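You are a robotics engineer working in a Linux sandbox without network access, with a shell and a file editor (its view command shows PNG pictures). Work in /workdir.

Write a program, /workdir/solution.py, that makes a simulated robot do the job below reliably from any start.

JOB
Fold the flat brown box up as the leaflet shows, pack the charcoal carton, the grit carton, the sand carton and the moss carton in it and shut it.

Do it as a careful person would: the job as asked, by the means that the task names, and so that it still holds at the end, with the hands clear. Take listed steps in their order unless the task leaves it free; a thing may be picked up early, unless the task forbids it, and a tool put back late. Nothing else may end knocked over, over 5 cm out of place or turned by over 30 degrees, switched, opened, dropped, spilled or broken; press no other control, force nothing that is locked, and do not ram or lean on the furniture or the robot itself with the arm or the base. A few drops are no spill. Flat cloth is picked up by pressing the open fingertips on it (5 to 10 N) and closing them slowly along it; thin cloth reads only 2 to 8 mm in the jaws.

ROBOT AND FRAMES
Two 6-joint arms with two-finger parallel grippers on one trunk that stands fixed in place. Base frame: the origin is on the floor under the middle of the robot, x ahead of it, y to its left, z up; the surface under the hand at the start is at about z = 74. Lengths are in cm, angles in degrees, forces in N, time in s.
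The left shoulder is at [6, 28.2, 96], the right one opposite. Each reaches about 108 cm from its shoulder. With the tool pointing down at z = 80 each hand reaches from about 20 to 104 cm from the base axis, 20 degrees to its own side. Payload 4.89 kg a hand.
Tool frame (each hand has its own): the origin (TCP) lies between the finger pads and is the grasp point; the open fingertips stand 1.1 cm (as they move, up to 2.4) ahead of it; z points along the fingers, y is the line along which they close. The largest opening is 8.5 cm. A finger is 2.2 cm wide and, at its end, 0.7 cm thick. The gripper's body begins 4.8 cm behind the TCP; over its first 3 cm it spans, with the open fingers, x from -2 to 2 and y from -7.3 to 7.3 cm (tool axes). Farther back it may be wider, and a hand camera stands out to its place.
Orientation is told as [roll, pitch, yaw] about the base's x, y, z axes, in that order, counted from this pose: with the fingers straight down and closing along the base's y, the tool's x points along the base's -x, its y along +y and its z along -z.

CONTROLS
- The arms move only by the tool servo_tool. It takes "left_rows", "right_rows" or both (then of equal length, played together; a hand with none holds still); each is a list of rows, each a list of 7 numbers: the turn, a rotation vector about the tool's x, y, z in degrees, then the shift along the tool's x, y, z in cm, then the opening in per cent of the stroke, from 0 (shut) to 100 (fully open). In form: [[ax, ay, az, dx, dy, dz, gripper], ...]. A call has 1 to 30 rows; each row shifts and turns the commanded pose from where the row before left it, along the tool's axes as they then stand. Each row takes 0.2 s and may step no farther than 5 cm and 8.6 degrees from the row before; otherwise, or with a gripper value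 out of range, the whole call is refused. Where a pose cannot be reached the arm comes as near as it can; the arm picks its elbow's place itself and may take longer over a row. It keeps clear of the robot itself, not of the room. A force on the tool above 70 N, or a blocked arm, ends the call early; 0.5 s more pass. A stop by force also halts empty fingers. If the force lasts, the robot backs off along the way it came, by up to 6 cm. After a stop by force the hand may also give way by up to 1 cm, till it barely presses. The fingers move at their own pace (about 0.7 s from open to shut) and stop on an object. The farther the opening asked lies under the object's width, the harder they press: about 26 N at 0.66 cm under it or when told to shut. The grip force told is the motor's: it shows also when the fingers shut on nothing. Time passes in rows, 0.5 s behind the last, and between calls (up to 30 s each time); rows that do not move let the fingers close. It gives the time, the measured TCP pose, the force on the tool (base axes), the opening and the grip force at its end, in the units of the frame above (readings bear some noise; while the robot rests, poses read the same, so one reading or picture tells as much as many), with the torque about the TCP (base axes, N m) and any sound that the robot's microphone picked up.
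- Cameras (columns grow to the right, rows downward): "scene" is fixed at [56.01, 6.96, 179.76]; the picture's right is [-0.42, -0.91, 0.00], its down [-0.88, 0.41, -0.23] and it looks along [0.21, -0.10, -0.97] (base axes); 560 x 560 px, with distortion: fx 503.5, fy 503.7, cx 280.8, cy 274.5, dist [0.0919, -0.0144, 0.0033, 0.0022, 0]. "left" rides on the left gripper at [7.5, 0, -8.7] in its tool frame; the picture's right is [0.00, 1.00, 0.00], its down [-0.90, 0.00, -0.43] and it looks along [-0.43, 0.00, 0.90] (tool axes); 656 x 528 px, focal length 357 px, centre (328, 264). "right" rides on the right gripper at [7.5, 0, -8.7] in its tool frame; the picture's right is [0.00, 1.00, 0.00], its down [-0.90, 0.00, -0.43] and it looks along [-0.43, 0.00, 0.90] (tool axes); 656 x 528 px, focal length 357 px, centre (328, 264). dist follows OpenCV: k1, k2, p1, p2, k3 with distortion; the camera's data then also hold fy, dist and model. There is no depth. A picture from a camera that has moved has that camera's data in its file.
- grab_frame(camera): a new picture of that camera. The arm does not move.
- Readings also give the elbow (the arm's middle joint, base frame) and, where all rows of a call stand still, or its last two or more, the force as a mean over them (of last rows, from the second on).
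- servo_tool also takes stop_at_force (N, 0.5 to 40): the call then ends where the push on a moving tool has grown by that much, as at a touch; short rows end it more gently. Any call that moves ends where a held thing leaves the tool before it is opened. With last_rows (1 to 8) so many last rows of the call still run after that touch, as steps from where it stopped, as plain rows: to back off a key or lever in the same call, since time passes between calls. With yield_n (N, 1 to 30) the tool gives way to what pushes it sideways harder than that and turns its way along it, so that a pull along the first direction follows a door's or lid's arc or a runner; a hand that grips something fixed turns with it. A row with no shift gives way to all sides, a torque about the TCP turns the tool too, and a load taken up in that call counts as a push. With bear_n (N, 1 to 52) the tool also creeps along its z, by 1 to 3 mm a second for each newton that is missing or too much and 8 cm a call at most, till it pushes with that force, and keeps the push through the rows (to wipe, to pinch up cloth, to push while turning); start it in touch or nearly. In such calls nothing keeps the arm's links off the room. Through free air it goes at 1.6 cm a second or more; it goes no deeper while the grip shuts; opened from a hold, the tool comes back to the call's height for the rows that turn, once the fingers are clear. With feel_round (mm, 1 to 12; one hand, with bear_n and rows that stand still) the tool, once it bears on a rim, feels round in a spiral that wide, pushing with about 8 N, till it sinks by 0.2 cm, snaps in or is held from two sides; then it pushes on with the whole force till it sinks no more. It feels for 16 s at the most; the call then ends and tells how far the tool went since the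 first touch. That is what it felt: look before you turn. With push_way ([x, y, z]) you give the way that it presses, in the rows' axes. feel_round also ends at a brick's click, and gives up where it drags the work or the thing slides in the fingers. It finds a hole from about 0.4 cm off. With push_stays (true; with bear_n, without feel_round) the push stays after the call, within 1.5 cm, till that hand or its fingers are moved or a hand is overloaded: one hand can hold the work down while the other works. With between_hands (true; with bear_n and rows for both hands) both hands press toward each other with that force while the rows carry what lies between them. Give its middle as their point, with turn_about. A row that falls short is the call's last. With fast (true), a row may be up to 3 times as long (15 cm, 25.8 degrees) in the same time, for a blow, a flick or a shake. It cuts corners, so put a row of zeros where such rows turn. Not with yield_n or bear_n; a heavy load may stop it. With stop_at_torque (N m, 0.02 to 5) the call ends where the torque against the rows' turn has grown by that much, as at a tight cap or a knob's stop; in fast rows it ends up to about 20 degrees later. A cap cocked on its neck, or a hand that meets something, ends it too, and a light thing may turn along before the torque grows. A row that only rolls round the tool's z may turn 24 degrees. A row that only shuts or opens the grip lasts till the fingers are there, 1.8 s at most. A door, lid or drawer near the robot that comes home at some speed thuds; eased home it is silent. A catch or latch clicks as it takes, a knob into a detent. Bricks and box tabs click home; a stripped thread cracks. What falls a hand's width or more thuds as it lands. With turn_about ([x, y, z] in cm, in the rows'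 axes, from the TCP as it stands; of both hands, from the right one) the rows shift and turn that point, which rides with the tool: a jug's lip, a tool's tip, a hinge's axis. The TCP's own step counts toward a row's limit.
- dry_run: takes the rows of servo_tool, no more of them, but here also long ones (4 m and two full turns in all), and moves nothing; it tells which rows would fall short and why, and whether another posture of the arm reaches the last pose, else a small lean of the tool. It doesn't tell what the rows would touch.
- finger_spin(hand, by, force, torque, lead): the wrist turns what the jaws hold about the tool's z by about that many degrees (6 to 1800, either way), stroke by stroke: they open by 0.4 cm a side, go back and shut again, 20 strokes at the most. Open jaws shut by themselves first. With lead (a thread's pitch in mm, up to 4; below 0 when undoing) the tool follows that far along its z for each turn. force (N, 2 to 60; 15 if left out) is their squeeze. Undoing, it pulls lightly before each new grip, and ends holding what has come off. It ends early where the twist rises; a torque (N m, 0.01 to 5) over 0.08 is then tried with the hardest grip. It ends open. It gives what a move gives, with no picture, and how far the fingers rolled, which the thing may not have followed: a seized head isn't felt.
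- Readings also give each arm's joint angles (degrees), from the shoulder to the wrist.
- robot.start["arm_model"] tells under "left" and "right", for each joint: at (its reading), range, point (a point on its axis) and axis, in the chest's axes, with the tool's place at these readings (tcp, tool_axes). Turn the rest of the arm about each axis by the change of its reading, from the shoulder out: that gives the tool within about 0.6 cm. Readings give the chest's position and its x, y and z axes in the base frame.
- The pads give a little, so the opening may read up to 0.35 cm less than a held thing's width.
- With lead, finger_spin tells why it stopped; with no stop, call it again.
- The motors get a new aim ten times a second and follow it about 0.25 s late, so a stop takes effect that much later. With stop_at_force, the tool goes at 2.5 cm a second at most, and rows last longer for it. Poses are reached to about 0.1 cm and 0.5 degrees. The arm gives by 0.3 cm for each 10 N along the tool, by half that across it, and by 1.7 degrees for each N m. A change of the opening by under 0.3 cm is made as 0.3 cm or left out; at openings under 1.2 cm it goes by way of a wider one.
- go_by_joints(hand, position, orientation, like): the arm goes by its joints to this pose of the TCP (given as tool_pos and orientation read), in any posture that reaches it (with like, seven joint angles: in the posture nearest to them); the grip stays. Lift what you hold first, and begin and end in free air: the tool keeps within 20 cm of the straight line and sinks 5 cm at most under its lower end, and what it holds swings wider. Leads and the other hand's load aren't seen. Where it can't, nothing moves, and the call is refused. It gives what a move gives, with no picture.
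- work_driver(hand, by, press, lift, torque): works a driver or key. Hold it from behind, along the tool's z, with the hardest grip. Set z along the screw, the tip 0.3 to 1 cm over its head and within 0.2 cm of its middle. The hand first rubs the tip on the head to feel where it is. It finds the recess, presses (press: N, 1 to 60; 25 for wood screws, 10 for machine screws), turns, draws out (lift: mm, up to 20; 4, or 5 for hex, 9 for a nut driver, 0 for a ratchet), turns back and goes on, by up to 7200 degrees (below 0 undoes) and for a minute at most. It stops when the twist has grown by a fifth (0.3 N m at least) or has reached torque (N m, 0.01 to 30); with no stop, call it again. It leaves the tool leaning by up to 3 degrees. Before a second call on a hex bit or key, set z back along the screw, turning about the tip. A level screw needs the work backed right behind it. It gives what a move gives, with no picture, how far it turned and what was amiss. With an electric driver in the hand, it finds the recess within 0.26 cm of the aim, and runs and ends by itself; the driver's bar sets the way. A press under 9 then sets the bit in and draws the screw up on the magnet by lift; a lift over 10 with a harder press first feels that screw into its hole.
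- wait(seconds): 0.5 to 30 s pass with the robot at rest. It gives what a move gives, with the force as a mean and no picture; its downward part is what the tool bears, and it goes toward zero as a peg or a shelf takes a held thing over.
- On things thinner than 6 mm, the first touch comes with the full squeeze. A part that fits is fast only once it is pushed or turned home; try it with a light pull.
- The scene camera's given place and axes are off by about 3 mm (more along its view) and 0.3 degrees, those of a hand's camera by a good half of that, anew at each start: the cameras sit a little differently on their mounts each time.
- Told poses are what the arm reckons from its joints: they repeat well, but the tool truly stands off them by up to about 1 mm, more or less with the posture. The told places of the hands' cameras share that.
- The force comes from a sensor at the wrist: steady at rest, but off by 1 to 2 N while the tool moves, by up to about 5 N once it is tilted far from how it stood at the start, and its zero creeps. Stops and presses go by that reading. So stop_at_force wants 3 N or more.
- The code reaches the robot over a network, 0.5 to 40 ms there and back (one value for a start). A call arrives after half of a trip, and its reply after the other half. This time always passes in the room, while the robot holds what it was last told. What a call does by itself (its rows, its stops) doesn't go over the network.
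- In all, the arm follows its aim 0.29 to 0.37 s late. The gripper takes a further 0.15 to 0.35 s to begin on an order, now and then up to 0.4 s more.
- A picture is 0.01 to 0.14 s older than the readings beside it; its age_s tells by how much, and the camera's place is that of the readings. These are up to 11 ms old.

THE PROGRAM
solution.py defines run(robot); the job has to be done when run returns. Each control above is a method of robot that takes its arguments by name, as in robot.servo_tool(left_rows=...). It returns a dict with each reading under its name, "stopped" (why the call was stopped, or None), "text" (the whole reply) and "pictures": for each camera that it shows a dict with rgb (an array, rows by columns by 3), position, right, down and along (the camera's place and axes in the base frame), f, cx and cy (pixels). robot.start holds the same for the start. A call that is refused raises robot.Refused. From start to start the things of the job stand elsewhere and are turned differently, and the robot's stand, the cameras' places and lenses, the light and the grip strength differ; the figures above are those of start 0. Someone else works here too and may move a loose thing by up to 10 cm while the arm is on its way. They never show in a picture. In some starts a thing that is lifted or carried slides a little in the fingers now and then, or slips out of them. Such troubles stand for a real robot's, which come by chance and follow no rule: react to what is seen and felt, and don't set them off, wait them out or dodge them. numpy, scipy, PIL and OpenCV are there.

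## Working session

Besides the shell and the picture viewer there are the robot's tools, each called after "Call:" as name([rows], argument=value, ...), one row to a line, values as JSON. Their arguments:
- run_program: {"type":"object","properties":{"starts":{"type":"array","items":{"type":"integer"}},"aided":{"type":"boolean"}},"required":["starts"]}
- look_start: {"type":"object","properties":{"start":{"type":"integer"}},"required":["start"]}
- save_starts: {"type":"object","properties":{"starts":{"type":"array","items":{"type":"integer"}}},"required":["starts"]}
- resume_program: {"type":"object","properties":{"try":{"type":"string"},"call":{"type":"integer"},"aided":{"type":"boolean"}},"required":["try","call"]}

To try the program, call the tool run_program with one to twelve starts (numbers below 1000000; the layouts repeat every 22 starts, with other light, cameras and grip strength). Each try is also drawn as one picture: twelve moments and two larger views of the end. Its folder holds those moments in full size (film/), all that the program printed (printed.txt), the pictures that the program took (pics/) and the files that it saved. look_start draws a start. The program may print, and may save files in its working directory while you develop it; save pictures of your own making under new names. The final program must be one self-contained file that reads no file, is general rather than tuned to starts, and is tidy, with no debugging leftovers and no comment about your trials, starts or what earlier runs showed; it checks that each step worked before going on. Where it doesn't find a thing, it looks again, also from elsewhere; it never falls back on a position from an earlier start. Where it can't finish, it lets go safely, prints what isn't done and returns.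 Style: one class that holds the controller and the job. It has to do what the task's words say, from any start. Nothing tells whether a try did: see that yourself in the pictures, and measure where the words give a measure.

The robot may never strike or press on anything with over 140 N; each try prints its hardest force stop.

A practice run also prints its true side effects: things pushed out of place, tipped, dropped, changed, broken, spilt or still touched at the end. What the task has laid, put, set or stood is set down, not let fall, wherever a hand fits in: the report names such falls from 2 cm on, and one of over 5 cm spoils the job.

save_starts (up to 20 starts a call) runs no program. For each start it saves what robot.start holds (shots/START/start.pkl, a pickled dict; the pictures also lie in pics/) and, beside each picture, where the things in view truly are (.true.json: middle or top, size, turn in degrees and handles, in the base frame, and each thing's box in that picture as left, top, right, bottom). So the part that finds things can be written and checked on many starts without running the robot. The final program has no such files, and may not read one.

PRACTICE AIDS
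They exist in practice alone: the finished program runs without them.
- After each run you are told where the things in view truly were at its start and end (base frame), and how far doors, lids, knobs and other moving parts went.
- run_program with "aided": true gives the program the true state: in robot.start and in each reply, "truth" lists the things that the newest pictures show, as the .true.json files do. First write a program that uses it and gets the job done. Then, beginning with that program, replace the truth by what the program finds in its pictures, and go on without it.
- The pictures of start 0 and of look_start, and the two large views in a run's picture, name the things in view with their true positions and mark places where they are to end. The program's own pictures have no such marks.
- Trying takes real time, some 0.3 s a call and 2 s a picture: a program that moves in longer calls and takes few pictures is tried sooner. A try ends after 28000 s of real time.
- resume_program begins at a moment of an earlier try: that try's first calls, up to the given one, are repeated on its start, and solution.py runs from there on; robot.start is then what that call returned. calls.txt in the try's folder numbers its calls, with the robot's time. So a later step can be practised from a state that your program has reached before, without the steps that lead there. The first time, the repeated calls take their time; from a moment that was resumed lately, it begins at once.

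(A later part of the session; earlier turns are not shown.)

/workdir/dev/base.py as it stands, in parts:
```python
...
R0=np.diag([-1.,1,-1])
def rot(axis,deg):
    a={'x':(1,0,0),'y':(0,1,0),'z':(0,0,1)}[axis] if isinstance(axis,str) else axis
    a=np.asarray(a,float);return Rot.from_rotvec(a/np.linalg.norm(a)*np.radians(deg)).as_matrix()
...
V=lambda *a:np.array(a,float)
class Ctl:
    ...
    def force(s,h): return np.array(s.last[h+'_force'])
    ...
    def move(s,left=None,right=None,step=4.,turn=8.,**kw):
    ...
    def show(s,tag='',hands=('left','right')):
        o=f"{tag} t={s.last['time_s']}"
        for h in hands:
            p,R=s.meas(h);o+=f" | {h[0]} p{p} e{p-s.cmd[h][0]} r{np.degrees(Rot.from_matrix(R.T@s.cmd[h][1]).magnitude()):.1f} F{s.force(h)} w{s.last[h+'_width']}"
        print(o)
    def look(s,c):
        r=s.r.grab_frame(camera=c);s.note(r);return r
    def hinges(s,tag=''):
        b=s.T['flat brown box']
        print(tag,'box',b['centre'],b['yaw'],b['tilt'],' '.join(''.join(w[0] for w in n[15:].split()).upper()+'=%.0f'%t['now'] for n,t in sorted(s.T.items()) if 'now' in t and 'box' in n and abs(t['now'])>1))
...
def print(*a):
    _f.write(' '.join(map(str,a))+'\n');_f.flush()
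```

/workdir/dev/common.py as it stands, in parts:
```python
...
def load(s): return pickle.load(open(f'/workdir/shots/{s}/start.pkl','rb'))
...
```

```bash
cd /workdir; cat $(ls -d runs/* | tail -1)/log.txt
```

```text
lt t=5.8 | l p[80.26 -6.91 76.81] e[ 0.01  0.03 -0.37] r0.8 F[-10.    2.2  33.8] w0.0 | r p[64.46 -5.77 77.47] e[-0.13 -0.01  0.09] r0.3 F[ 0.5 -0.8  0.5] w0.0
rt t=7.6 | l p[80.27 -6.91 76.81] e[ 0.02  0.03 -0.37] r0.9 F[-10.1   1.9  35.3] w0.0 | r p[64.47 -5.7  76.4 ] e[0. 0. 0.] r0.0 F[-0.5 -1.3  1.7] w0.0
dz 0.020000000000010232
r0 t=9.6 | l p[80.27 -6.91 76.81] e[ 0.02  0.03 -0.37] r1.0 F[-9.9  1.8 35.5] w0.0 | r p[65.39 -5.86 76.4 ] e[ 0.11 -0.03 -0.04] r0.0 F[-0.7  0.1  0.7] w0.0
u -13.8 t=10.7 | l p[80.28 -6.91 76.81] e[ 0.03  0.03 -0.37] r1.0 F[-9.7  2.  35.6] w0.0 | r p[65.79 -5.94 76.37] e[ 0.01 -0.06 -0.07] r0.1 F[-3.1 -0.5  1. ] w0.0
u -13.6 t=11.8 | l p[80.3  -6.91 76.81] e[ 0.05  0.03 -0.37] r1.0 F[-8.9  1.6 35.2] w0.0 | r p[65.86 -5.94 76.38] e[-0.12 -0.03 -0.06] r0.3 F[-6.8 -0.4  1.8] w0.0
u -13.4 t=12.8 | l p[80.36 -6.9  76.77] e[ 0.11  0.04 -0.41] r1.1 F[-6.1  0.7 34.4] w0.0 | r p[65.98 -5.95 76.39] e[-0.2  -0.02 -0.05] r0.4 F[-9.6 -1.4  2.2] w0.0
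a 20 t=14.5 | l p[80.44 -6.93 76.78] e[ 0.19  0.01 -0.4 ] r1.4 F[-2.5 -0.9 33.5] w0.0 | r p[66.26 -5.95 77.72] e[-0.25  0.01 -0.33] r0.6 F[-9.1  0.8 -2.1] w0.0
 box [80.4, -7.5, 74.1] 174.0 0 RS=15
a 40 t=16.2 | l p[80.46 -6.93 76.78] e[ 0.21  0.01 -0.4 ] r1.5 F[-1.8 -1.1 33.2] w0.0 | r p[67.06 -6.07 79.37] e[-0.26 -0.02 -0.09] r0.7 F[-11.7  -0.1   2.3] w0.0
 box [80.4, -7.5, 74.1] 174.0 0 RS=35
a 55 t=17.9 | l p[80.47 -6.93 76.78] e[ 0.22  0.01 -0.4 ] r1.5 F[-1.  -1.2 33.2] w0.0 | r p[68.08 -6.17 80.42] e[-0.14 -0.03  0.13] r0.5 F[-10.8   0.6   5.9] w0.0
 box [80.4, -7.5, 74.1] 174.0 0 RS=51
free box [80.5, -7.5, 74.1] 174.0 0 RS=22
a 60 t=24.3 | l p[80.79 -6.88 76.78] e[ 0.54  0.06 -0.4 ] r1.9 F[ 5.9 -1.8 36. ] w0.0 | r p[69.31 -6.28 78.76] e[-0.01 -0.02 -0.12] r0.1 F[-3.6  1.6  0.1] w0.0
[0.09, -0.04, 0.01]
held box [80.8, -7.5, 74.1] 174.0 0 RS=74
 t=26.4 | r p[64.71 -5.85 78.82] e[ 0.12 -0.09 -0.06] r0.2 F[ 0.3 -1.   0. ] w0.0
free box [80.8, -7.5, 74.1] 174.0 0 RS=35
a 90 t=31.5 | l p[80.78 -6.88 76.78] e[ 0.53  0.06 -0.4 ] r1.9 F[ 5.1 -1.6 36.1] w0.0 | r p[70.8  -6.44 79.63] e[ 0.05 -0.03 -0.25] r0.2 F[-3.2  0.4 -2. ] w0.0
[0.0, 0.0, 0.01]
held box [80.8, -7.5, 74.1] 174.0 0 RS=90
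 t=34.0 | r p[64.7  -5.83 79.76] e[ 0.11 -0.07 -0.12] r0.2 F[ 0.3 -0.9 -0.1] w0.0
free box [80.8, -7.5, 74.1] 174.0 0 RS=44
a 110 t=39.9 | l p[80.77 -6.88 76.78] e[ 0.52  0.06 -0.4 ] r1.9 F[ 4.8 -1.2 36. ] w0.0 | r p[72.02 -6.61 79.75] e[ 0.   -0.07 -0.13] r0.2 F[-4.3  1.1 -0.9] w0.0
[-0.03, -0.04, 0.01]
held box [80.8, -7.5, 74.1] 174.0 0 RS=106
 t=42.6 | r p[64.71 -5.84 79.79] e[ 0.12 -0.08 -0.09] r0.2 F[ 0.1 -0.6 -0.1] w0.0
free box [80.8, -7.5, 74.1] 174.0 0 RS=53
a 130 t=48.7 | l p[80.76 -6.88 76.78] e[ 0.51  0.06 -0.4 ] r1.9 F[ 4.9 -1.1 36.2] w0.0 | r p[72.85 -6.7  78.76] e[ 0.01 -0.07 -0.12] r0.3 F[-5.5  0.5  0.4] w0.0
[0.09, 0.0, 0.01]
held box [80.8, -7.5, 74.1] 174.0 0 RS=124
 t=51.6 | r p[64.74 -5.8  78.83] e[ 0.15 -0.04 -0.05] r0.2 F[ 0.  -0.6  0.4] w0.0
free box [80.8, -7.5, 74.1] 174.0 0 RS=63
20s box [80.8, -7.5, 74.1] 174.0 0 RS=63
```

```bash
cd /workdir/dev && cat > e2.py <<'E'
def run(robot):
    c=Ctl(robot)
    b=c.T['flat brown box'];B=rot('z',b['yaw']-180);C=V(*b['centre'][:2],74)
    W=lambda u,v,z:C+B@V(u,v,z)
    TIP=2.38
    RL=B@rot('x',-35)@rot('z',-90)@R0
    hp=W(3,0,.3)-RL@V(1.1,0,TIP)
    RR=B@rot('z',90)@R0   # closing along u, camera at -v
    def rp(u,z,R=RR): return W(u,0,z)-R@V(0,-.7,TIP)
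    c.move(left=[(hp+V(0,0,15),RL,0),(hp+V(0,0,.3),)],right=[(rp(-15,15),RR,0),(rp(-15,1),)])
    c.move(left=[(None,)]*5,bear_n=30,push_stays=True,push_way=list(RL.T@V(0,0,-1)));c.show('lt')
    dz=0
    c.move(right=[(rp(-14.3,dz+.04),)]*2);c.show('r0')
    for u in (-13.4,):
        c.move(right=[(rp(u,dz+.04),)]*2,step=.3);c.show('u %s'%u)
    r=5.3-.6
    arc=lambda x:(rp(-8.65-r*np.cos(np.radians(x)),dz+.04+r*np.sin(np.radians(x))),)
    c.move(right=[arc(x) for x in range(5,56,5)])
    c.move(right=[(rp(-15,3.8),)],step=1);c.look('left');c.hinges('free')
    C[:2]=c.T['flat brown box']['centre'][:2]
    c.move(right=[(rp(-15,.5),),(rp(-13,.6),),(rp(-11.5,3),),(rp(-8.8,4),)],step=.5)
    def face(a,r=4):
        a=np.radians(a);return rp(-8.65-r*np.cos(a)-.15*np.sin(a),.15+r*np.sin(a)-.15*np.cos(a))
    for a in (140,155,168,180):
        c.move(right=[(face(x),) for x in np.linspace(90,a,10)]+[(None,)]*2,step=1);c.show('a %s'%a)
        c.look('left');c.hinges('held')
        c.move(right=[(face(x),) for x in np.linspace(a,90,6)]+[(rp(-13,4),),(None,),(None,)],step=1);c.look('left');c.hinges('free')
    robot.wait(seconds=30);c.look('left');c.hinges('30s')
    c.move(right=[(face(x),) for x in np.linspace(90,180,10)]+[(None,)]*30,step=1);c.show('long')
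    c.move(right=[(face(x),) for x in np.linspace(a,90,6)]+[(rp(-13,4),),(None,),(None,)],step=1);c.look('left');c.hinges('free')
E
cat base.py e2.py > ../solution.py
```

```text
(no output)
```

Call:
run_program(starts=[17], aided=true)

```text
start 17: the program ran to its end; ended at 94 s after 30 calls; force stops 0; side effects: kit box is still touched; picture: runs/007_start17/film.png
truly, at the start (base frame, cm): flat brown box middle [80.2, -7.4, 74.2], turned 174.0 degrees; charcoal carton middle [66.6, 17.3, 75.0], turned 89.0 degrees; flat brown box inside top [80.2, -7.6, 74.3], turned 174.0 degrees; grit carton middle [83.5, 19.6, 75.0], turned -45.0 degrees; sand carton middle [81.2, 35.5, 75.0], turned -126.0 degrees; moss carton middle [99.5, 21.7, 75.0], turned -151.0 degrees; corner post middle [81.8, 46.5, 81.9], turned -90.0 degrees; finial middle [68.2, 43.4, 75.4], turned -90.0 degrees; flat brown box right back ear middle [67.8, -17.5, 74.2], turned to -0.0 degrees (shut 90.0, open 0.0); finial middle [72.8, 43.4, 75.4], turned -90.0 degrees; corner post middle [86.4, 46.5, 81.9], turned -90.0 degrees; finial middle [68.2, 48.0, 75.4], turned -90.0 degrees; finial middle [72.8, 48.0, 75.4], turned -90.0 degrees; flat brown box right side middle [68.9, -6.3, 74.2], turned to -0.0 degrees (shut 90.0, open 0.0); flat brown box right lid wing middle [67.8, -28.8, 74.1], turned to -0.0 degrees (shut 90.0, open 0.0); corner post middle [91.0, 46.5, 81.9], turned -90.0 degrees
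truly, at the end (base frame, cm): flat brown box middle [80.3, -7.5, 74.1], turned 174.0 degrees; charcoal carton middle [66.6, 17.3, 75.0], turned 89.0 degrees; flat brown box inside top [80.3, -7.6, 74.3], turned 174.0 degrees; grit carton middle [83.5, 19.6, 75.0], turned -45.0 degrees; sand carton middle [81.2, 35.5, 75.0], turned -126.0 degrees; moss carton middle [99.5, 21.7, 75.0], turned -151.0 degrees; flat brown box right side middle [69.1, -6.3, 74.2], turned to 0.1 degrees (shut 90.0, open 0.0); flat brown box left side middle [91.6, -8.6, 74.2], turned to 0.1 degrees (shut 90.0, open 0.0); flat brown box front wall middle [81.5, 3.8, 74.2], turned to 0.0 degrees (shut 90.0, open 0.0); flat brown box back wall middle [79.2, -18.7, 74.1], turned to 0.1 degrees (shut 90.0, open 0.0); flat brown box right front ear middle [70.2, 4.9, 74.2], turned to 0.0 degrees (shut 90.0, open 0.0); flat brown box right back ear middle [68.0, -17.5, 74.2], turned to 0.1 degrees (shut 90.0, open 0.0); flat brown box left front ear middle [92.7, 2.6, 74.2], turned to 0.0 degrees (shut 90.0, open 0.0); flat brown box wall top middle [81.8, 6.8, 74.2], turned to -0.0 degrees (shut 90.0, open 0.0); flat brown box left back ear middle [90.4, -19.8, 74.2], turned to 0.1 degrees (shut 90.0, open 0.0); flat brown box inner wall middle [82.1, 9.7, 74.2], turned to -0.0 degrees (shut 90.0, open 0.0)
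truly, parts that move: flat brown box right back ear turns from 90 (shut) to 0 (open) degrees: -0 at the start, -0 to 0.1 on the way, 0.1 at the end; flat brown box right side turns from 90 (shut) to 0 (open) degrees: -0 at the start, -0 to 0.1 on the way, 0.1 at the end; flat brown box right lid wing turns from 90 (shut) to 0 (open) degrees: -0 at the start, -0 to -0 on the way, -0 at the end; flat brown box left side turns from 90 (shut) to 0 (open) degrees: -0 at the start, -0 to 0.1 on the way, 0.1 at the end; flat brown box front wall turns from 90 (shut) to 0 (open) degrees: 0 at the start, 0 to 0 on the way, 0 at the end; flat brown box right front ear turns from 90 (shut) to 0 (open) degrees: 0 at the start, 0 to 0 on the way, 0 at the end; flat brown box back wall turns from 90 (shut) to 0 (open) degrees: -0.1 at the start, -0.1 to 0.1 on the way, 0.1 at the end; flat brown box left front ear turns from 90 (shut) to 0 (open) degrees: 0 at the start, 0 to 0 on the way, 0 at the end
```

```bash
cd /workdir; cat $(ls -d runs/* | tail -1)/log.txt
```

```text
lt t=6.0 | l p[83.19 -7.18 76.81] e[-0.04  0.07 -0.37] r0.5 F[-8.4  1.9 29.9] w0.0 | r p[64.48 -5.75 77.46] e[-0.11  0.01  0.08] r0.2 F[ 0.3 -0.3  0.8] w0.0
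r0 t=8.0 | l p[83.2  -7.18 76.81] e[-0.03  0.07 -0.37] r0.5 F[-8.2  1.7 30. ] w0.0 | r p[65.24 -5.84 76.49] e[-0.04 -0.01  0.07] r0.2 F[-0.5 -0.2  0.1] w0.0
u -13.4 t=9.5 | l p[83.2  -7.18 76.81] e[-0.03  0.07 -0.37] r0.6 F[-7.9  1.4 29.5] w0.0 | r p[66.15 -5.89 76.66] e[-0.03  0.04  0.24] r0.1 F[-2.3 -0.6  3.8] w0.0
free box [80.2, -7.4, 74.1] 174.0 0 
a 140 t=22.4 | l p[83.24 -7.19 76.81] e[ 0.01  0.06 -0.37] r0.7 F[-7.   1.1 29.7] w0.0 | r p[73.88 -6.7  79.33] e[0.03 0.03 0.11] r0.2 F[-0.9 -0.5  0. ] w0.0
held box [80.3, -7.5, 74.1] 174.0 0 
free box [80.3, -7.5, 74.1] 174.0 0 
a 155 t=29.6 | l p[83.25 -7.18 76.76] e[ 0.02  0.07 -0.42] r0.7 F[-6.6  1.2 29.3] w0.0 | r p[74.41 -6.8  78.49] e[-0.03 -0.01  0.13] r0.2 F[ 0.  -0.4  0.2] w0.0
held box [80.3, -7.5, 74.1] 174.0 0 
free box [80.3, -7.5, 74.1] 174.0 0 
a 168 t=36.8 | l p[83.26 -7.18 76.76] e[ 0.03  0.07 -0.42] r0.7 F[-6.2  0.8 29.2] w0.0 | r p[74.78 -6.85 77.61] e[ 0.02 -0.02  0.1 ] r0.2 F[-0.4 -1.   0.5] w0.0
held box [80.3, -7.5, 74.1] 174.0 0 
free box [80.3, -7.5, 74.1] 174.0 0 
a 180 t=45.0 | l p[83.27 -7.19 76.76] e[ 0.04  0.06 -0.42] r0.7 F[-5.7  1.1 29.3] w0.0 | r p[74.9  -6.83 76.81] e[0.02 0.01 0.13] r0.2 F[ 0.2 -0.9  0.4] w0.0
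held box [80.3, -7.5, 74.1] 174.0 0 
free box [80.3, -7.5, 74.1] 174.0 0 
30s box [80.3, -7.5, 74.1] 174.0 0 
long t=90.0 | l p[83.31 -7.21 76.8 ] e[ 0.08  0.04 -0.38] r0.8 F[-4.1  1.1 28.7] w0.0 | r p[74.9  -6.84 76.79] e[0.02 0.   0.11] r0.2 F[ 0.4 -0.4 -0.2] w0.0
free box [80.3, -7.5, 74.1] 174.0 0 
```

```bash
cd /workdir/dev && sed -i 's/^    dz=0$/    dz=-.16/' e2.py && cat base.py e2.py > ../solution.py
```

```text
(no output)
```

Call:
run_program(starts=[17], aided=true)

```text
start 17: the program ran to its end; ended at 94 s after 30 calls; force stops 0; side effects: kit box is still touched; picture: runs/008_start17/film.png
truly, at the start (base frame, cm): flat brown box middle [80.2, -7.4, 74.2], turned 174.0 degrees; charcoal carton middle [66.6, 17.3, 75.0], turned 89.0 degrees; flat brown box inside top [80.2, -7.6, 74.3], turned 174.0 degrees; grit carton middle [83.5, 19.6, 75.0], turned -45.0 degrees; sand carton middle [81.2, 35.5, 75.0], turned -126.0 degrees; moss carton middle [99.5, 21.7, 75.0], turned -151.0 degrees; corner post middle [81.8, 46.5, 81.9], turned -90.0 degrees; finial middle [68.2, 43.4, 75.4], turned -90.0 degrees; flat brown box right back ear middle [67.8, -17.5, 74.2], turned to -0.0 degrees (shut 90.0, open 0.0); finial middle [72.8, 43.4, 75.4], turned -90.0 degrees; corner post middle [86.4, 46.5, 81.9], turned -90.0 degrees; finial middle [68.2, 48.0, 75.4], turned -90.0 degrees; finial middle [72.8, 48.0, 75.4], turned -90.0 degrees; flat brown box right side middle [68.9, -6.3, 74.2], turned to -0.0 degrees (shut 90.0, open 0.0); flat brown box right lid wing middle [67.8, -28.8, 74.1], turned to -0.0 degrees (shut 90.0, open 0.0); corner post middle [91.0, 46.5, 81.9], turned -90.0 degrees
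truly, at the end (base frame, cm): flat brown box middle [80.5, -7.5, 74.1], turned 174.0 degrees; charcoal carton middle [66.6, 17.3, 75.0], turned 89.0 degrees; flat brown box inside top [80.4, -7.7, 74.3], turned 174.0 degrees; grit carton middle [83.5, 19.6, 75.0], turned -45.0 degrees; sand carton middle [81.2, 35.5, 75.0], turned -126.0 degrees; moss carton middle [99.5, 21.7, 75.0], turned -151.0 degrees; flat brown box right side middle [69.2, -6.4, 74.2], turned to 2.1 degrees (shut 90.0, open 0.0); flat brown box left side middle [91.7, -8.6, 74.2], turned to 0.1 degrees (shut 90.0, open 0.0); flat brown box front wall middle [81.6, 3.8, 74.2], turned to 0.0 degrees (shut 90.0, open 0.0); flat brown box back wall middle [79.3, -18.8, 74.1], turned to 0.1 degrees (shut 90.0, open 0.0); flat brown box right front ear middle [70.3, 4.8, 74.2], turned to 0.0 degrees (shut 90.0, open 0.0); flat brown box right back ear middle [68.1, -17.6, 74.2], turned to 0.0 degrees (shut 90.0, open 0.0); flat brown box left front ear middle [92.8, 2.6, 74.2], turned to 0.0 degrees (shut 90.0, open 0.0); flat brown box wall top middle [81.9, 6.8, 74.2], turned to -0.0 degrees (shut 90.0, open 0.0); flat brown box left back ear middle [90.6, -19.8, 74.2], turned to 0.1 degrees (shut 90.0, open 0.0); flat brown box inner wall middle [82.2, 9.7, 74.2], turned to -0.0 degrees (shut 90.0, open 0.0)
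truly, parts that move: flat brown box right back ear turns from 90 (shut) to 0 (open) degrees: -0 at the start, -0 to -0 on the way, 0 at the end; flat brown box right side turns from 90 (shut) to 0 (open) degrees: -0 at the start, -0 to 2.1 on the way, 2.1 at the end; flat brown box right lid wing turns from 90 (shut) to 0 (open) degrees: -0 at the start, -0 to -0 on the way, -0 at the end; flat brown box left side turns from 90 (shut) to 0 (open) degrees: -0 at the start, -0 to 0.1 on the way, 0.1 at the end; flat brown box front wall turns from 90 (shut) to 0 (open) degrees: 0 at the start, 0 to 0 on the way, 0 at the end; flat brown box right front ear turns from 90 (shut) to 0 (open) degrees: 0 at the start, 0 to 0 on the way, 0 at the end; flat brown box back wall turns from 90 (shut) to 0 (open) degrees: -0.1 at the start, -0.1 to 0.1 on the way, 0.1 at the end; flat brown box left front ear turns from 90 (shut) to 0 (open) degrees: 0 at the start, 0 to 0 on the way, 0 at the end
```

```bash
cd /workdir; cat $(ls -d runs/* | tail -1)/log.txt
```

```text
lt t=6.0 | l p[83.19 -7.18 76.81] e[-0.04  0.07 -0.37] r0.5 F[-8.4  1.9 29.9] w0.0 | r p[64.48 -5.75 77.46] e[-0.11  0.01  0.08] r0.2 F[ 0.3 -0.3  0.8] w0.0
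r0 t=8.0 | l p[83.2  -7.18 76.81] e[-0.03  0.07 -0.37] r0.5 F[-8.1  1.7 29.8] w0.0 | r p[65.24 -5.84 76.4 ] e[-0.04 -0.01  0.14] r0.2 F[-0.4 -0.9  1.1] w0.0
u -13.4 t=9.5 | l p[83.27 -7.18 76.79] e[ 0.04  0.07 -0.39] r0.7 F[-5.8  0.9 28.9] w0.0 | r p[65.91 -5.9  76.37] e[-0.27  0.03  0.11] r0.3 F[-6.7 -0.3  2.9] w0.0
free box [80.4, -7.5, 74.1] 174.0 0 RS=2
a 140 t=22.4 | l p[83.37 -7.21 76.79] e[ 0.14  0.04 -0.39] r0.9 F[-2.5  0.1 28.7] w0.0 | r p[74.08 -6.85 79.29] e[ 0.03 -0.02  0.07] r0.1 F[-0.7 -0.6  0. ] w0.0
held box [80.4, -7.5, 74.1] 174.0 0 RS=2
free box [80.4, -7.5, 74.1] 174.0 0 RS=2
a 155 t=29.6 | l p[83.38 -7.21 76.79] e[ 0.15  0.04 -0.39] r0.9 F[-2.5  0.4 28.4] w0.0 | r p[74.63 -6.89 78.49] e[-0.01  0.    0.13] r0.1 F[-0.1 -0.5  0.2] w0.0
held box [80.4, -7.5, 74.1] 174.0 0 RS=2
free box [80.4, -7.5, 74.1] 174.0 0 RS=2
a 168 t=36.8 | l p[83.38 -7.22 76.79] e[ 0.15  0.03 -0.39] r0.9 F[-2.2  0.3 28.5] w0.0 | r p[74.96 -6.93 77.62] e[-0.   -0.    0.11] r0.1 F[ 0.  -0.9  0.5] w0.0
held box [80.4, -7.5, 74.1] 174.0 0 RS=2
free box [80.4, -7.5, 74.1] 174.0 0 RS=2
a 180 t=45.0 | l p[83.38 -7.22 76.79] e[ 0.15  0.03 -0.39] r0.9 F[-2.3  0.2 28.6] w0.0 | r p[75.08 -6.99 76.74] e[ 0.   -0.05  0.06] r0.1 F[ 0.1 -0.9  0.2] w0.0
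held box [80.4, -7.5, 74.1] 174.0 0 RS=2
free box [80.4, -7.5, 74.1] 174.0 0 RS=2
30s box [80.5, -7.5, 74.1] 174.0 0 RS=2
long t=90.0 | l p[83.4  -7.22 76.79] e[ 0.17  0.03 -0.39] r0.9 F[-1.3  0.1 28.5] w0.0 | r p[75.11 -6.98 76.75] e[ 0.03 -0.04  0.07] r0.1 F[ 0.3 -0.7 -0.2] w0.0
free box [80.5, -7.5, 74.1] 174.0 0 RS=2
```

```bash
cd /workdir/dev && cat > e2.py <<'E'
def run(robot):
    c=Ctl(robot)
    b=c.T['flat brown box'];B=rot('z',b['yaw']-180);C=V(*b['centre'][:2],74)
    W=lambda u,v,z:C+B@V(u,v,z)
    TIP=2.38
    RL=B@rot('x',-35)@rot('z',-90)@R0
    hp=W(3,0,.3)-RL@V(1.1,0,TIP)
    RR=B@rot('z',90)@R0   # closing along u, camera at -v
    def rp(u,z,R=RR,o=V(0,-.7,TIP)): return W(u,0,z)-R@o
    c.move(left=[(hp+V(0,0,15),RL,0),(hp+V(0,0,.3),)],right=[(rp(-15,15),RR,0),(rp(-15,1),)])
    c.move(left=[(None,)]*5,bear_n=40,push_stays=True,push_way=list(RL.T@V(0,0,-1)));c.show('lt')
    for name,R,o,lift in (('flat',RR,V(0,-.7,TIP),0),('lean3',B@rot('y',-3)@rot('z',90)@R0,V(0,-.7,TIP),.07),('narrow',B@R0,V(-1.1,0,TIP),0),('in3',B@rot('y',3)@rot('z',90)@R0,V(0,-.7,TIP),0)):
      for F in (8,12,18):
        C[:2]=c.T['flat brown box']['centre'][:2]
        q=lambda u,z:(rp(u,z+lift,R,o),R)
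        c.move(right=[q(-15,2),q(-12.5,2),q(-12.5,.1),q(-12.5,.1),q(-12.5,1),q(-14.6,1),q(-14.6,-.1),q(-14.6,-.1)],step=1)
        u=-13.95+F*.03
        for k in range(3):
            c.move(right=[q(u,-.1)]*3,step=.2);f=-c.force('right')@B[:,0]
            if f>F-1.5 or f<3 and k>0: break
            u+=(F-f)*.045
        c.show(f'{name} {F} u={u:.2f}',['right'])
        c.move(right=[q(u+.02*i,-.1+.25*i) for i in (1,2,3,4,4,4)]);c.show('    lifted',['right']);c.look('left');c.hinges('    ')
        c.move(right=[q(-15,.9)],step=.5)
    C[:2]=c.T['flat brown box']['centre'][:2]
    dz=-.14
    c.move(right=[(rp(-14.5,dz+.04),RR)]*2);c.show('r0')
    c.move(right=[(rp(-13.15,dz+.04),)]*2,step=.2);c.show('u')
    r=5.3-.8
    arc=lambda x:(rp(-8.65-r*np.cos(np.radians(x)),dz+.04+r*np.sin(np.radians(x))),)
    c.move(right=[arc(x) for x in range(5,56,5)])
    c.move(right=[(rp(-15,3.8),)],step=1);c.look('left');c.hinges('free')
    if c.T['flat brown box right side']['now']<10: return
    C[:2]=c.T['flat brown box']['centre'][:2]
    c.move(right=[(rp(-15,.5),),(rp(-13,.6),),(rp(-11.5,3),),(rp(-8.8,4),)],step=.5)
    def face(a,r=4):
        a=np.radians(a);return rp(-8.65-r*np.cos(a)-.15*np.sin(a),.15+r*np.sin(a)-.15*np.cos(a))
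    for a in (140,155,168,180):
        c.move(right=[(face(x),) for x in np.linspace(90,a,10)]+[(None,)]*2,step=1);c.show('a %s'%a,['right'])
        c.look('left');c.hinges('held')
        c.move(right=[(face(x),) for x in np.linspace(a,90,6)]+[(rp(-13,4),),(None,),(None,)],step=1);c.look('left');c.hinges('free')
    robot.wait(seconds=30);c.look('left');c.hinges('30s')
    c.move(right=[(face(x),) for x in np.linspace(90,180,10)]+[(None,)]*30,step=1);c.show('long')
    c.move(right=[(face(x),) for x in np.linspace(a,90,6)]+[(rp(-13,4),),(None,),(None,)],step=1);c.look('left');c.hinges('free')
E
cat base.py e2.py > ../solution.py; python3 -c "
from common import *
for s in range(22):
    F=[t['centre'] for c in ['scene','left'] for t in json.load(open(f'/workdir/shots/{s}/pics/000_{c}.true.json'))['things'] if t['name']=='finial']
    d=load(s);print(s,np.min(F,0) if F else None,d['left_tool_pos'],d['right_tool_pos'],d['chest position'])
"
```

```text
0 [68.2 33.4 75.4] [67.95, 28.42, 98.62] [63.35, -28.22, 98.66] [-0.01, -0.01, 95.99]
1 [68.2 33.4 75.4] [66.96, 33.48, 102.73] [54.81, -25.15, 99.42] [-0.01, 0.0, 95.99]
2 [68.2 23.4 75.4] [58.18, 13.23, 104.25] [66.34, -44.62, 104.08] [0.0, 0.01, 96.0]
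3 [68.2 33.4 75.4] [53.55, 16.61, 101.11] [62.44, -30.01, 108.36] [-0.01, 0.0, 96.01]
4 [73.2 28.4 75.4] [63.32, 27.77, 102.84] [54.21, -25.54, 106.33] [-0.0, -0.0, 96.0]
5 [68.2 23.4 75.4] [58.76, 25.68, 106.3] [70.33, -37.99, 101.09] [-0.01, 0.01, 96.01]
6 [68.2 38.4 75.4] [54.76, 40.94, 99.72] [69.3, -22.0, 101.29] [-0.0, 0.0, 96.01]
7 [73.2 28.4 75.4] [69.18, 25.89, 103.8] [56.71, -21.66, 101.07] [0.02, 0.0, 95.99]
8 [68.2 43.4 75.4] [61.39, 38.53, 107.31] [65.81, -18.84, 101.33] [0.0, 0.0, 96.0]
9 [68.2 38.4 75.4] [65.6, 32.96, 101.0] [68.78, -24.3, 100.92] [-0.02, 0.01, 95.99]
10 [68.2 33.4 75.4] [62.38, 30.88, 106.91] [50.0, -25.37, 104.17] [-0.04, -0.01, 96.01]
11 [68.2 23.4 75.4] [58.33, 17.45, 98.44] [65.52, -28.58, 100.23] [-0.0, 0.0, 96.02]
12 [68.2 23.4 75.4] [66.64, 30.91, 107.13] [67.9, -37.13, 99.29] [0.0, 0.01, 96.0]
13 [68.2 33.4 75.4] [56.21, 35.91, 103.93] [51.09, -23.1, 105.18] [-0.0, 0.0, 95.99]
14 [68.2 33.4 75.4] [67.74, 30.9, 100.39] [64.84, -28.29, 106.79] [-0.01, -0.01, 96.02]
15 [68.2 23.4 75.4] [59.43, 20.51, 102.51] [68.95, -27.72, 97.55] [-0.02, -0.0, 96.01]
16 [73.2 28.4 75.4] [52.42, 19.84, 105.7] [57.27, -24.89, 104.52] [-0.01, 0.0, 96.01]
17 [68.2 43.4 75.4] [68.9, 41.91, 102.72] [61.75, -14.78, 101.09] [-0.02, 0.0, 96.0]
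18 [68.2 33.4 75.4] [63.52, 26.34, 98.05] [66.64, -18.72, 100.99] [0.0, 0.0, 96.02]
19 [68.2 43.4 75.4] [58.8, 29.68, 105.01] [68.02, -26.37, 102.31] [-0.0, 0.0, 96.0]
20 [68.2 23.4 75.4] [54.45, 13.29, 105.35] [57.19, -36.71, 104.74] [0.01, 0.01, 96.0]
21 [68.2 28.4 75.4] [72.04, 24.4, 98.46] [55.86, -21.36, 99.14] [0.02, -0.01, 96.0]
```

Call:
run_program(starts=[17], aided=true)

```text
start 17: the program ran to its end; ended at 230 s after 103 calls; force stops 0; side effects: kit box is still touched; picture: runs/009_start17/film.png
truly, at the start (base frame, cm): flat brown box middle [80.2, -7.4, 74.2], turned 174.0 degrees; charcoal carton middle [66.6, 17.3, 75.0], turned 89.0 degrees; flat brown box inside top [80.2, -7.6, 74.3], turned 174.0 degrees; grit carton middle [83.5, 19.6, 75.0], turned -45.0 degrees; sand carton middle [81.2, 35.5, 75.0], turned -126.0 degrees; moss carton middle [99.5, 21.7, 75.0], turned -151.0 degrees; corner post middle [81.8, 46.5, 81.9], turned -90.0 degrees; finial middle [68.2, 43.4, 75.4], turned -90.0 degrees; flat brown box right back ear middle [67.8, -17.5, 74.2], turned to -0.0 degrees (shut 90.0, open 0.0); finial middle [72.8, 43.4, 75.4], turned -90.0 degrees; corner post middle [86.4, 46.5, 81.9], turned -90.0 degrees; finial middle [68.2, 48.0, 75.4], turned -90.0 degrees; finial middle [72.8, 48.0, 75.4], turned -90.0 degrees; flat brown box right side middle [68.9, -6.3, 74.2], turned to -0.0 degrees (shut 90.0, open 0.0); flat brown box right lid wing middle [67.8, -28.8, 74.1], turned to -0.0 degrees (shut 90.0, open 0.0); corner post middle [91.0, 46.5, 81.9], turned -90.0 degrees
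truly, at the end (base frame, cm): flat brown box middle [80.8, -7.4, 74.1], turned 174.0 degrees; charcoal carton middle [66.6, 17.3, 75.0], turned 89.0 degrees; flat brown box inside top [80.8, -7.6, 74.3], turned 174.0 degrees; grit carton middle [83.5, 19.6, 75.0], turned -45.0 degrees; sand carton middle [81.2, 35.5, 75.0], turned -126.0 degrees; moss carton middle [99.5, 21.7, 75.0], turned -151.0 degrees; flat brown box right side middle [72.5, -6.5, 76.8], turned to 96.0 degrees (shut 90.0, open 0.0); flat brown box left side middle [92.0, -8.6, 74.2], turned to 0.2 degrees (shut 90.0, open 0.0); flat brown box right back ear middle [69.3, -16.7, 77.0], turned to -44.6 degrees (shut 90.0, open 0.0); flat brown box right front ear middle [71.5, 4.0, 77.0], turned to -44.7 degrees (shut 90.0, open 0.0); flat brown box front wall middle [82.0, 3.8, 74.2], turned to 0.0 degrees (shut 90.0, open 0.0); flat brown box back wall middle [79.6, -18.7, 74.2], turned to 0.2 degrees (shut 90.0, open 0.0); flat brown box left front ear middle [93.2, 2.5, 74.2], turned to 0.0 degrees (shut 90.0, open 0.0); flat brown box wall top middle [82.3, 6.8, 74.2], turned to -0.0 degrees (shut 90.0, open 0.0); flat brown box left back ear middle [90.8, -19.8, 74.2], turned to 0.2 degrees (shut 90.0, open 0.0); flat brown box inner wall middle [82.6, 9.7, 74.2], turned to -0.0 degrees (shut 90.0, open 0.0)
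truly, parts that move: flat brown box right back ear turns from 90 (shut) to 0 (open) degrees: -0 at the start, -78.9 to 0.2 on the way, -44.6 at the end; flat brown box right side turns from 90 (shut) to 0 (open) degrees: -0 at the start, -0 to 161.3 on the way, 96 at the end; flat brown box right lid wing turns from 90 (shut) to 0 (open) degrees: -0 at the start, -0 to -0 on the way, -0 at the end; flat brown box left side turns from 90 (shut) to 0 (open) degrees: -0 at the start, -0 to 0.2 on the way, 0.2 at the end; flat brown box front wall turns from 90 (shut) to 0 (open) degrees: 0 at the start, 0 to 0 on the way, 0 at the end; flat brown box right front ear turns from 90 (shut) to 0 (open) degrees: 0 at the start, -78.9 to 0.1 on the way, -44.7 at the end; flat brown box back wall turns from 90 (shut) to 0 (open) degrees: -0.1 at the start, -0.1 to 0.2 on the way, 0.2 at the end; flat brown box left front ear turns from 90 (shut) to 0 (open) degrees: 0 at the start, 0 to 0 on the way, 0 at the end
```

```bash
cd /workdir; cat $(ls -d runs/* | tail -1)/log.txt
```

```text
lt t=6.0 | l p[83.22 -7.19 76.8 ] e[-0.01  0.06 -0.38] r0.8 F[-11.3   2.9  38.3] w0.0 | r p[64.47 -5.75 77.47] e[-0.12  0.01  0.09] r0.2 F[ 1.  -0.3  1. ] w0.0
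flat 8 u=-13.40 t=14.0 | r p[65.94 -5.87 76.37] e[-0.24  0.06  0.09] r0.5 F[-7.  -1.   2.2] w0.0
    lifted t=15.8 | r p[66.01 -5.87 77.13] e[-0.25  0.06 -0.15] r0.5 F[-6.1 -0.4 -2.4] w0.0
     box [80.3, -7.5, 74.1] 174.0 0 RS=8
flat 12 u=-13.24 t=24.8 | r p[66.06 -5.99 76.36] e[-0.38  0.05  0.08] r0.7 F[-11.2   0.6   2.1] w0.0
    lifted t=26.7 | r p[66.16 -6.   77.16] e[-0.36  0.05 -0.12] r0.7 F[-8.7 -0.9 -1.6] w0.0
     box [80.4, -7.5, 74.1] 174.0 0 RS=8
flat 18 u=-12.85 t=37.1 | r p[66.31 -5.98 76.38] e[-0.61  0.1   0.1 ] r1.2 F[-17.3  -0.8   5.5] w0.0
    lifted t=39.0 | r p[66.43 -6.   77.08] e[-0.57  0.09 -0.2 ] r1.1 F[-16.7   2.3  -0.9] w0.0
     box [80.6, -7.5, 74.1] 174.0 0 RS=8
lean3 8 u=-13.44 t=47.9 | r p[66.14 -6.   76.4 ] e[-0.27  0.01  0.09] r0.6 F[-8.2 -0.7  2.3] w0.0
    lifted t=49.8 | r p[66.2  -5.98 77.14] e[-0.29  0.04 -0.17] r0.7 F[-8.8 -0.7 -1.2] w0.0
     box [80.6, -7.5, 74.1] 174.0 0 RS=8
lean3 12 u=-13.21 t=58.7 | r p[66.19 -5.98 76.39] e[-0.45  0.05  0.08] r0.8 F[-13.5   0.3   3.7] w0.0
    lifted t=60.6 | r p[66.25 -5.98 77.18] e[-0.47  0.06 -0.13] r0.9 F[-10.6  -1.4  -1. ] w0.0
     box [80.6, -7.5, 74.1] 174.0 0 RS=9
lean3 18 u=-12.87 t=69.7 | r p[66.31 -5.98 76.39] e[-0.67  0.09  0.08] r1.2 F[-18.5  -0.4   4.2] w0.0
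    lifted t=71.6 | r p[66.37 -5.96 77.14] e[-0.69  0.12 -0.17] r1.2 F[-16.3  -0.1  -0.6] w0.0
     box [80.7, -7.5, 74.1] 174.0 0 RS=8
narrow 8 u=-13.62 t=82.4 | r p[65.73 -5.93 76.38] e[-0.33  0.03  0.1 ] r0.3 F[-7.   0.2  2.2] w0.0
    lifted t=84.2 | r p[65.8  -5.92 77.11] e[-0.34  0.05 -0.17] r0.5 F[-6.5 -0.6 -2.3] w0.0
     box [80.7, -7.5, 74.1] 174.0 0 RS=8
narrow 12 u=-13.35 t=93.0 | r p[65.77 -5.86 76.38] e[-0.56  0.13  0.1 ] r0.8 F[-15.2   0.    4.1] w0.0
    lifted t=94.9 | r p[65.84 -5.87 77.08] e[-0.57  0.13 -0.2 ] r0.8 F[-12.4   1.2  -1. ] w0.0
     box [80.7, -7.5, 74.1] 174.0 0 RS=8
narrow 18 u=-13.14 t=103.8 | r p[65.8  -5.88 76.39] e[-0.74  0.13  0.11] r1.1 F[-21.2  -1.5   5.3] w0.0
    lifted t=105.7 | r p[65.89 -5.92 77.05] e[-0.73  0.1  -0.23] r1.2 F[-18.8   1.9  -0.5] w0.0
     box [80.7, -7.5, 74.1] 174.0 0 RS=7
in3 8 u=-13.46 t=116.4 | r p[66.47 -5.96 76.39] e[-0.27  0.07  0.08] r0.4 F[-7.2  0.2  2. ] w0.0
    lifted t=118.3 | r p[66.52 -5.96 77.19] e[-0.3   0.08 -0.12] r0.4 F[-5.7  0.8 -1.9] w0.0
     box [80.7, -7.5, 74.1] 174.0 0 RS=9
in3 12 u=-13.30 t=127.2 | r p[66.54 -5.97 76.4 ] e[-0.36  0.08  0.09] r0.6 F[-11.5   1.4   3.8] w0.0
    lifted t=129.1 | r p[66.59 -5.98 77.16] e[-0.39  0.08 -0.15] r0.7 F[-10.3   1.8  -1.2] w0.0
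     box [80.7, -7.5, 74.1] 174.0 0 RS=8
in3 18 u=-13.02 t=138.1 | r p[66.59 -5.99 76.4 ] e[-0.59  0.09  0.09] r0.9 F[-17.4  -1.    4.2] w0.0
    lifted t=139.9 | r p[66.68 -5.98 77.06] e[-0.58  0.11 -0.25] r1.1 F[-16.1   0.   -0.9] w0.0
     box [80.7, -7.5, 74.1] 174.0 0 RS=7
r0 t=142.7 | l p[83.67 -7.21 76.78] e[ 0.44  0.04 -0.4 ] r1.8 F[ 4.2 -0.9 40.2] w0.0 | r p[65.61 -5.84 76.36] e[0.03 0.07 0.08] r0.3 F[-1.3 -0.6  1.5] w0.0
u t=145.0 | l p[83.66 -7.21 76.78] e[ 0.43  0.04 -0.4 ] r1.8 F[ 5.  -1.1 39.2] w0.0 | r p[66.45 -5.94 76.37] e[-0.48  0.11  0.09] r0.9 F[-15.4  -0.2   4.7] w0.0
free box [80.7, -7.5, 74.1] 174.0 0 RS=21
a 140 t=157.9 | r p[74.31 -6.79 79.31] e[-0.04  0.04  0.09] r0.2 F[-4.1  0.   2.3] w0.0
held box [80.8, -7.5, 74.1] 174.0 0 RS=135
free box [80.8, -7.5, 74.1] 174.0 0 RS=70
a 155 t=165.1 | r p[74.83 -6.87 78.81] e[-0.11  0.02  0.45] r0.3 F[-7.8 -2.4  9.7] w0.0
held box [80.8, -7.5, 74.1] 174.0 0 RBE=-19 RFE=-19 RS=144
free box [80.8, -7.5, 74.1] 174.0 0 RBE=-6 RFE=-6 RS=77
a 168 t=172.3 | r p[75.15 -6.92 78.35] e[-0.11  0.01  0.84] r0.2 F[-9.7 -3.1 16.8] w0.0
held box [80.8, -7.5, 74.1] 174.0 0 RBE=-42 RFE=-42 RS=151
free box [80.8, -7.5, 74.1] 174.0 0 RBE=-26 RFE=-26 RS=84
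a 180 t=180.5 | r p[75.37 -6.93 77.76] e[-0.01  0.01  1.08] r0.1 F[-10.2  -4.   22.5] w0.0
held box [80.8, -7.4, 74.1] 174.0 0 RBE=-78 RFE=-78 RS=161
free box [80.8, -7.4, 74.1] 174.0 0 RBE=-38 RFE=-38 RS=90
30s box [80.8, -7.4, 74.1] 174.0 0 RBE=-38 RFE=-38 RS=90
long t=225.5 | l p[83.69 -7.2  76.79] e[ 0.46  0.05 -0.39] r1.9 F[ 6.2 -1.  38.6] w0.0 | r p[75.32 -6.92 77.76] e[-0.06  0.02  1.08] r0.1 F[-10.2  -3.   22.2] w0.0
free box [80.8, -7.4, 74.1] 174.0 0 RBE=-45 RFE=-45 RS=96
```

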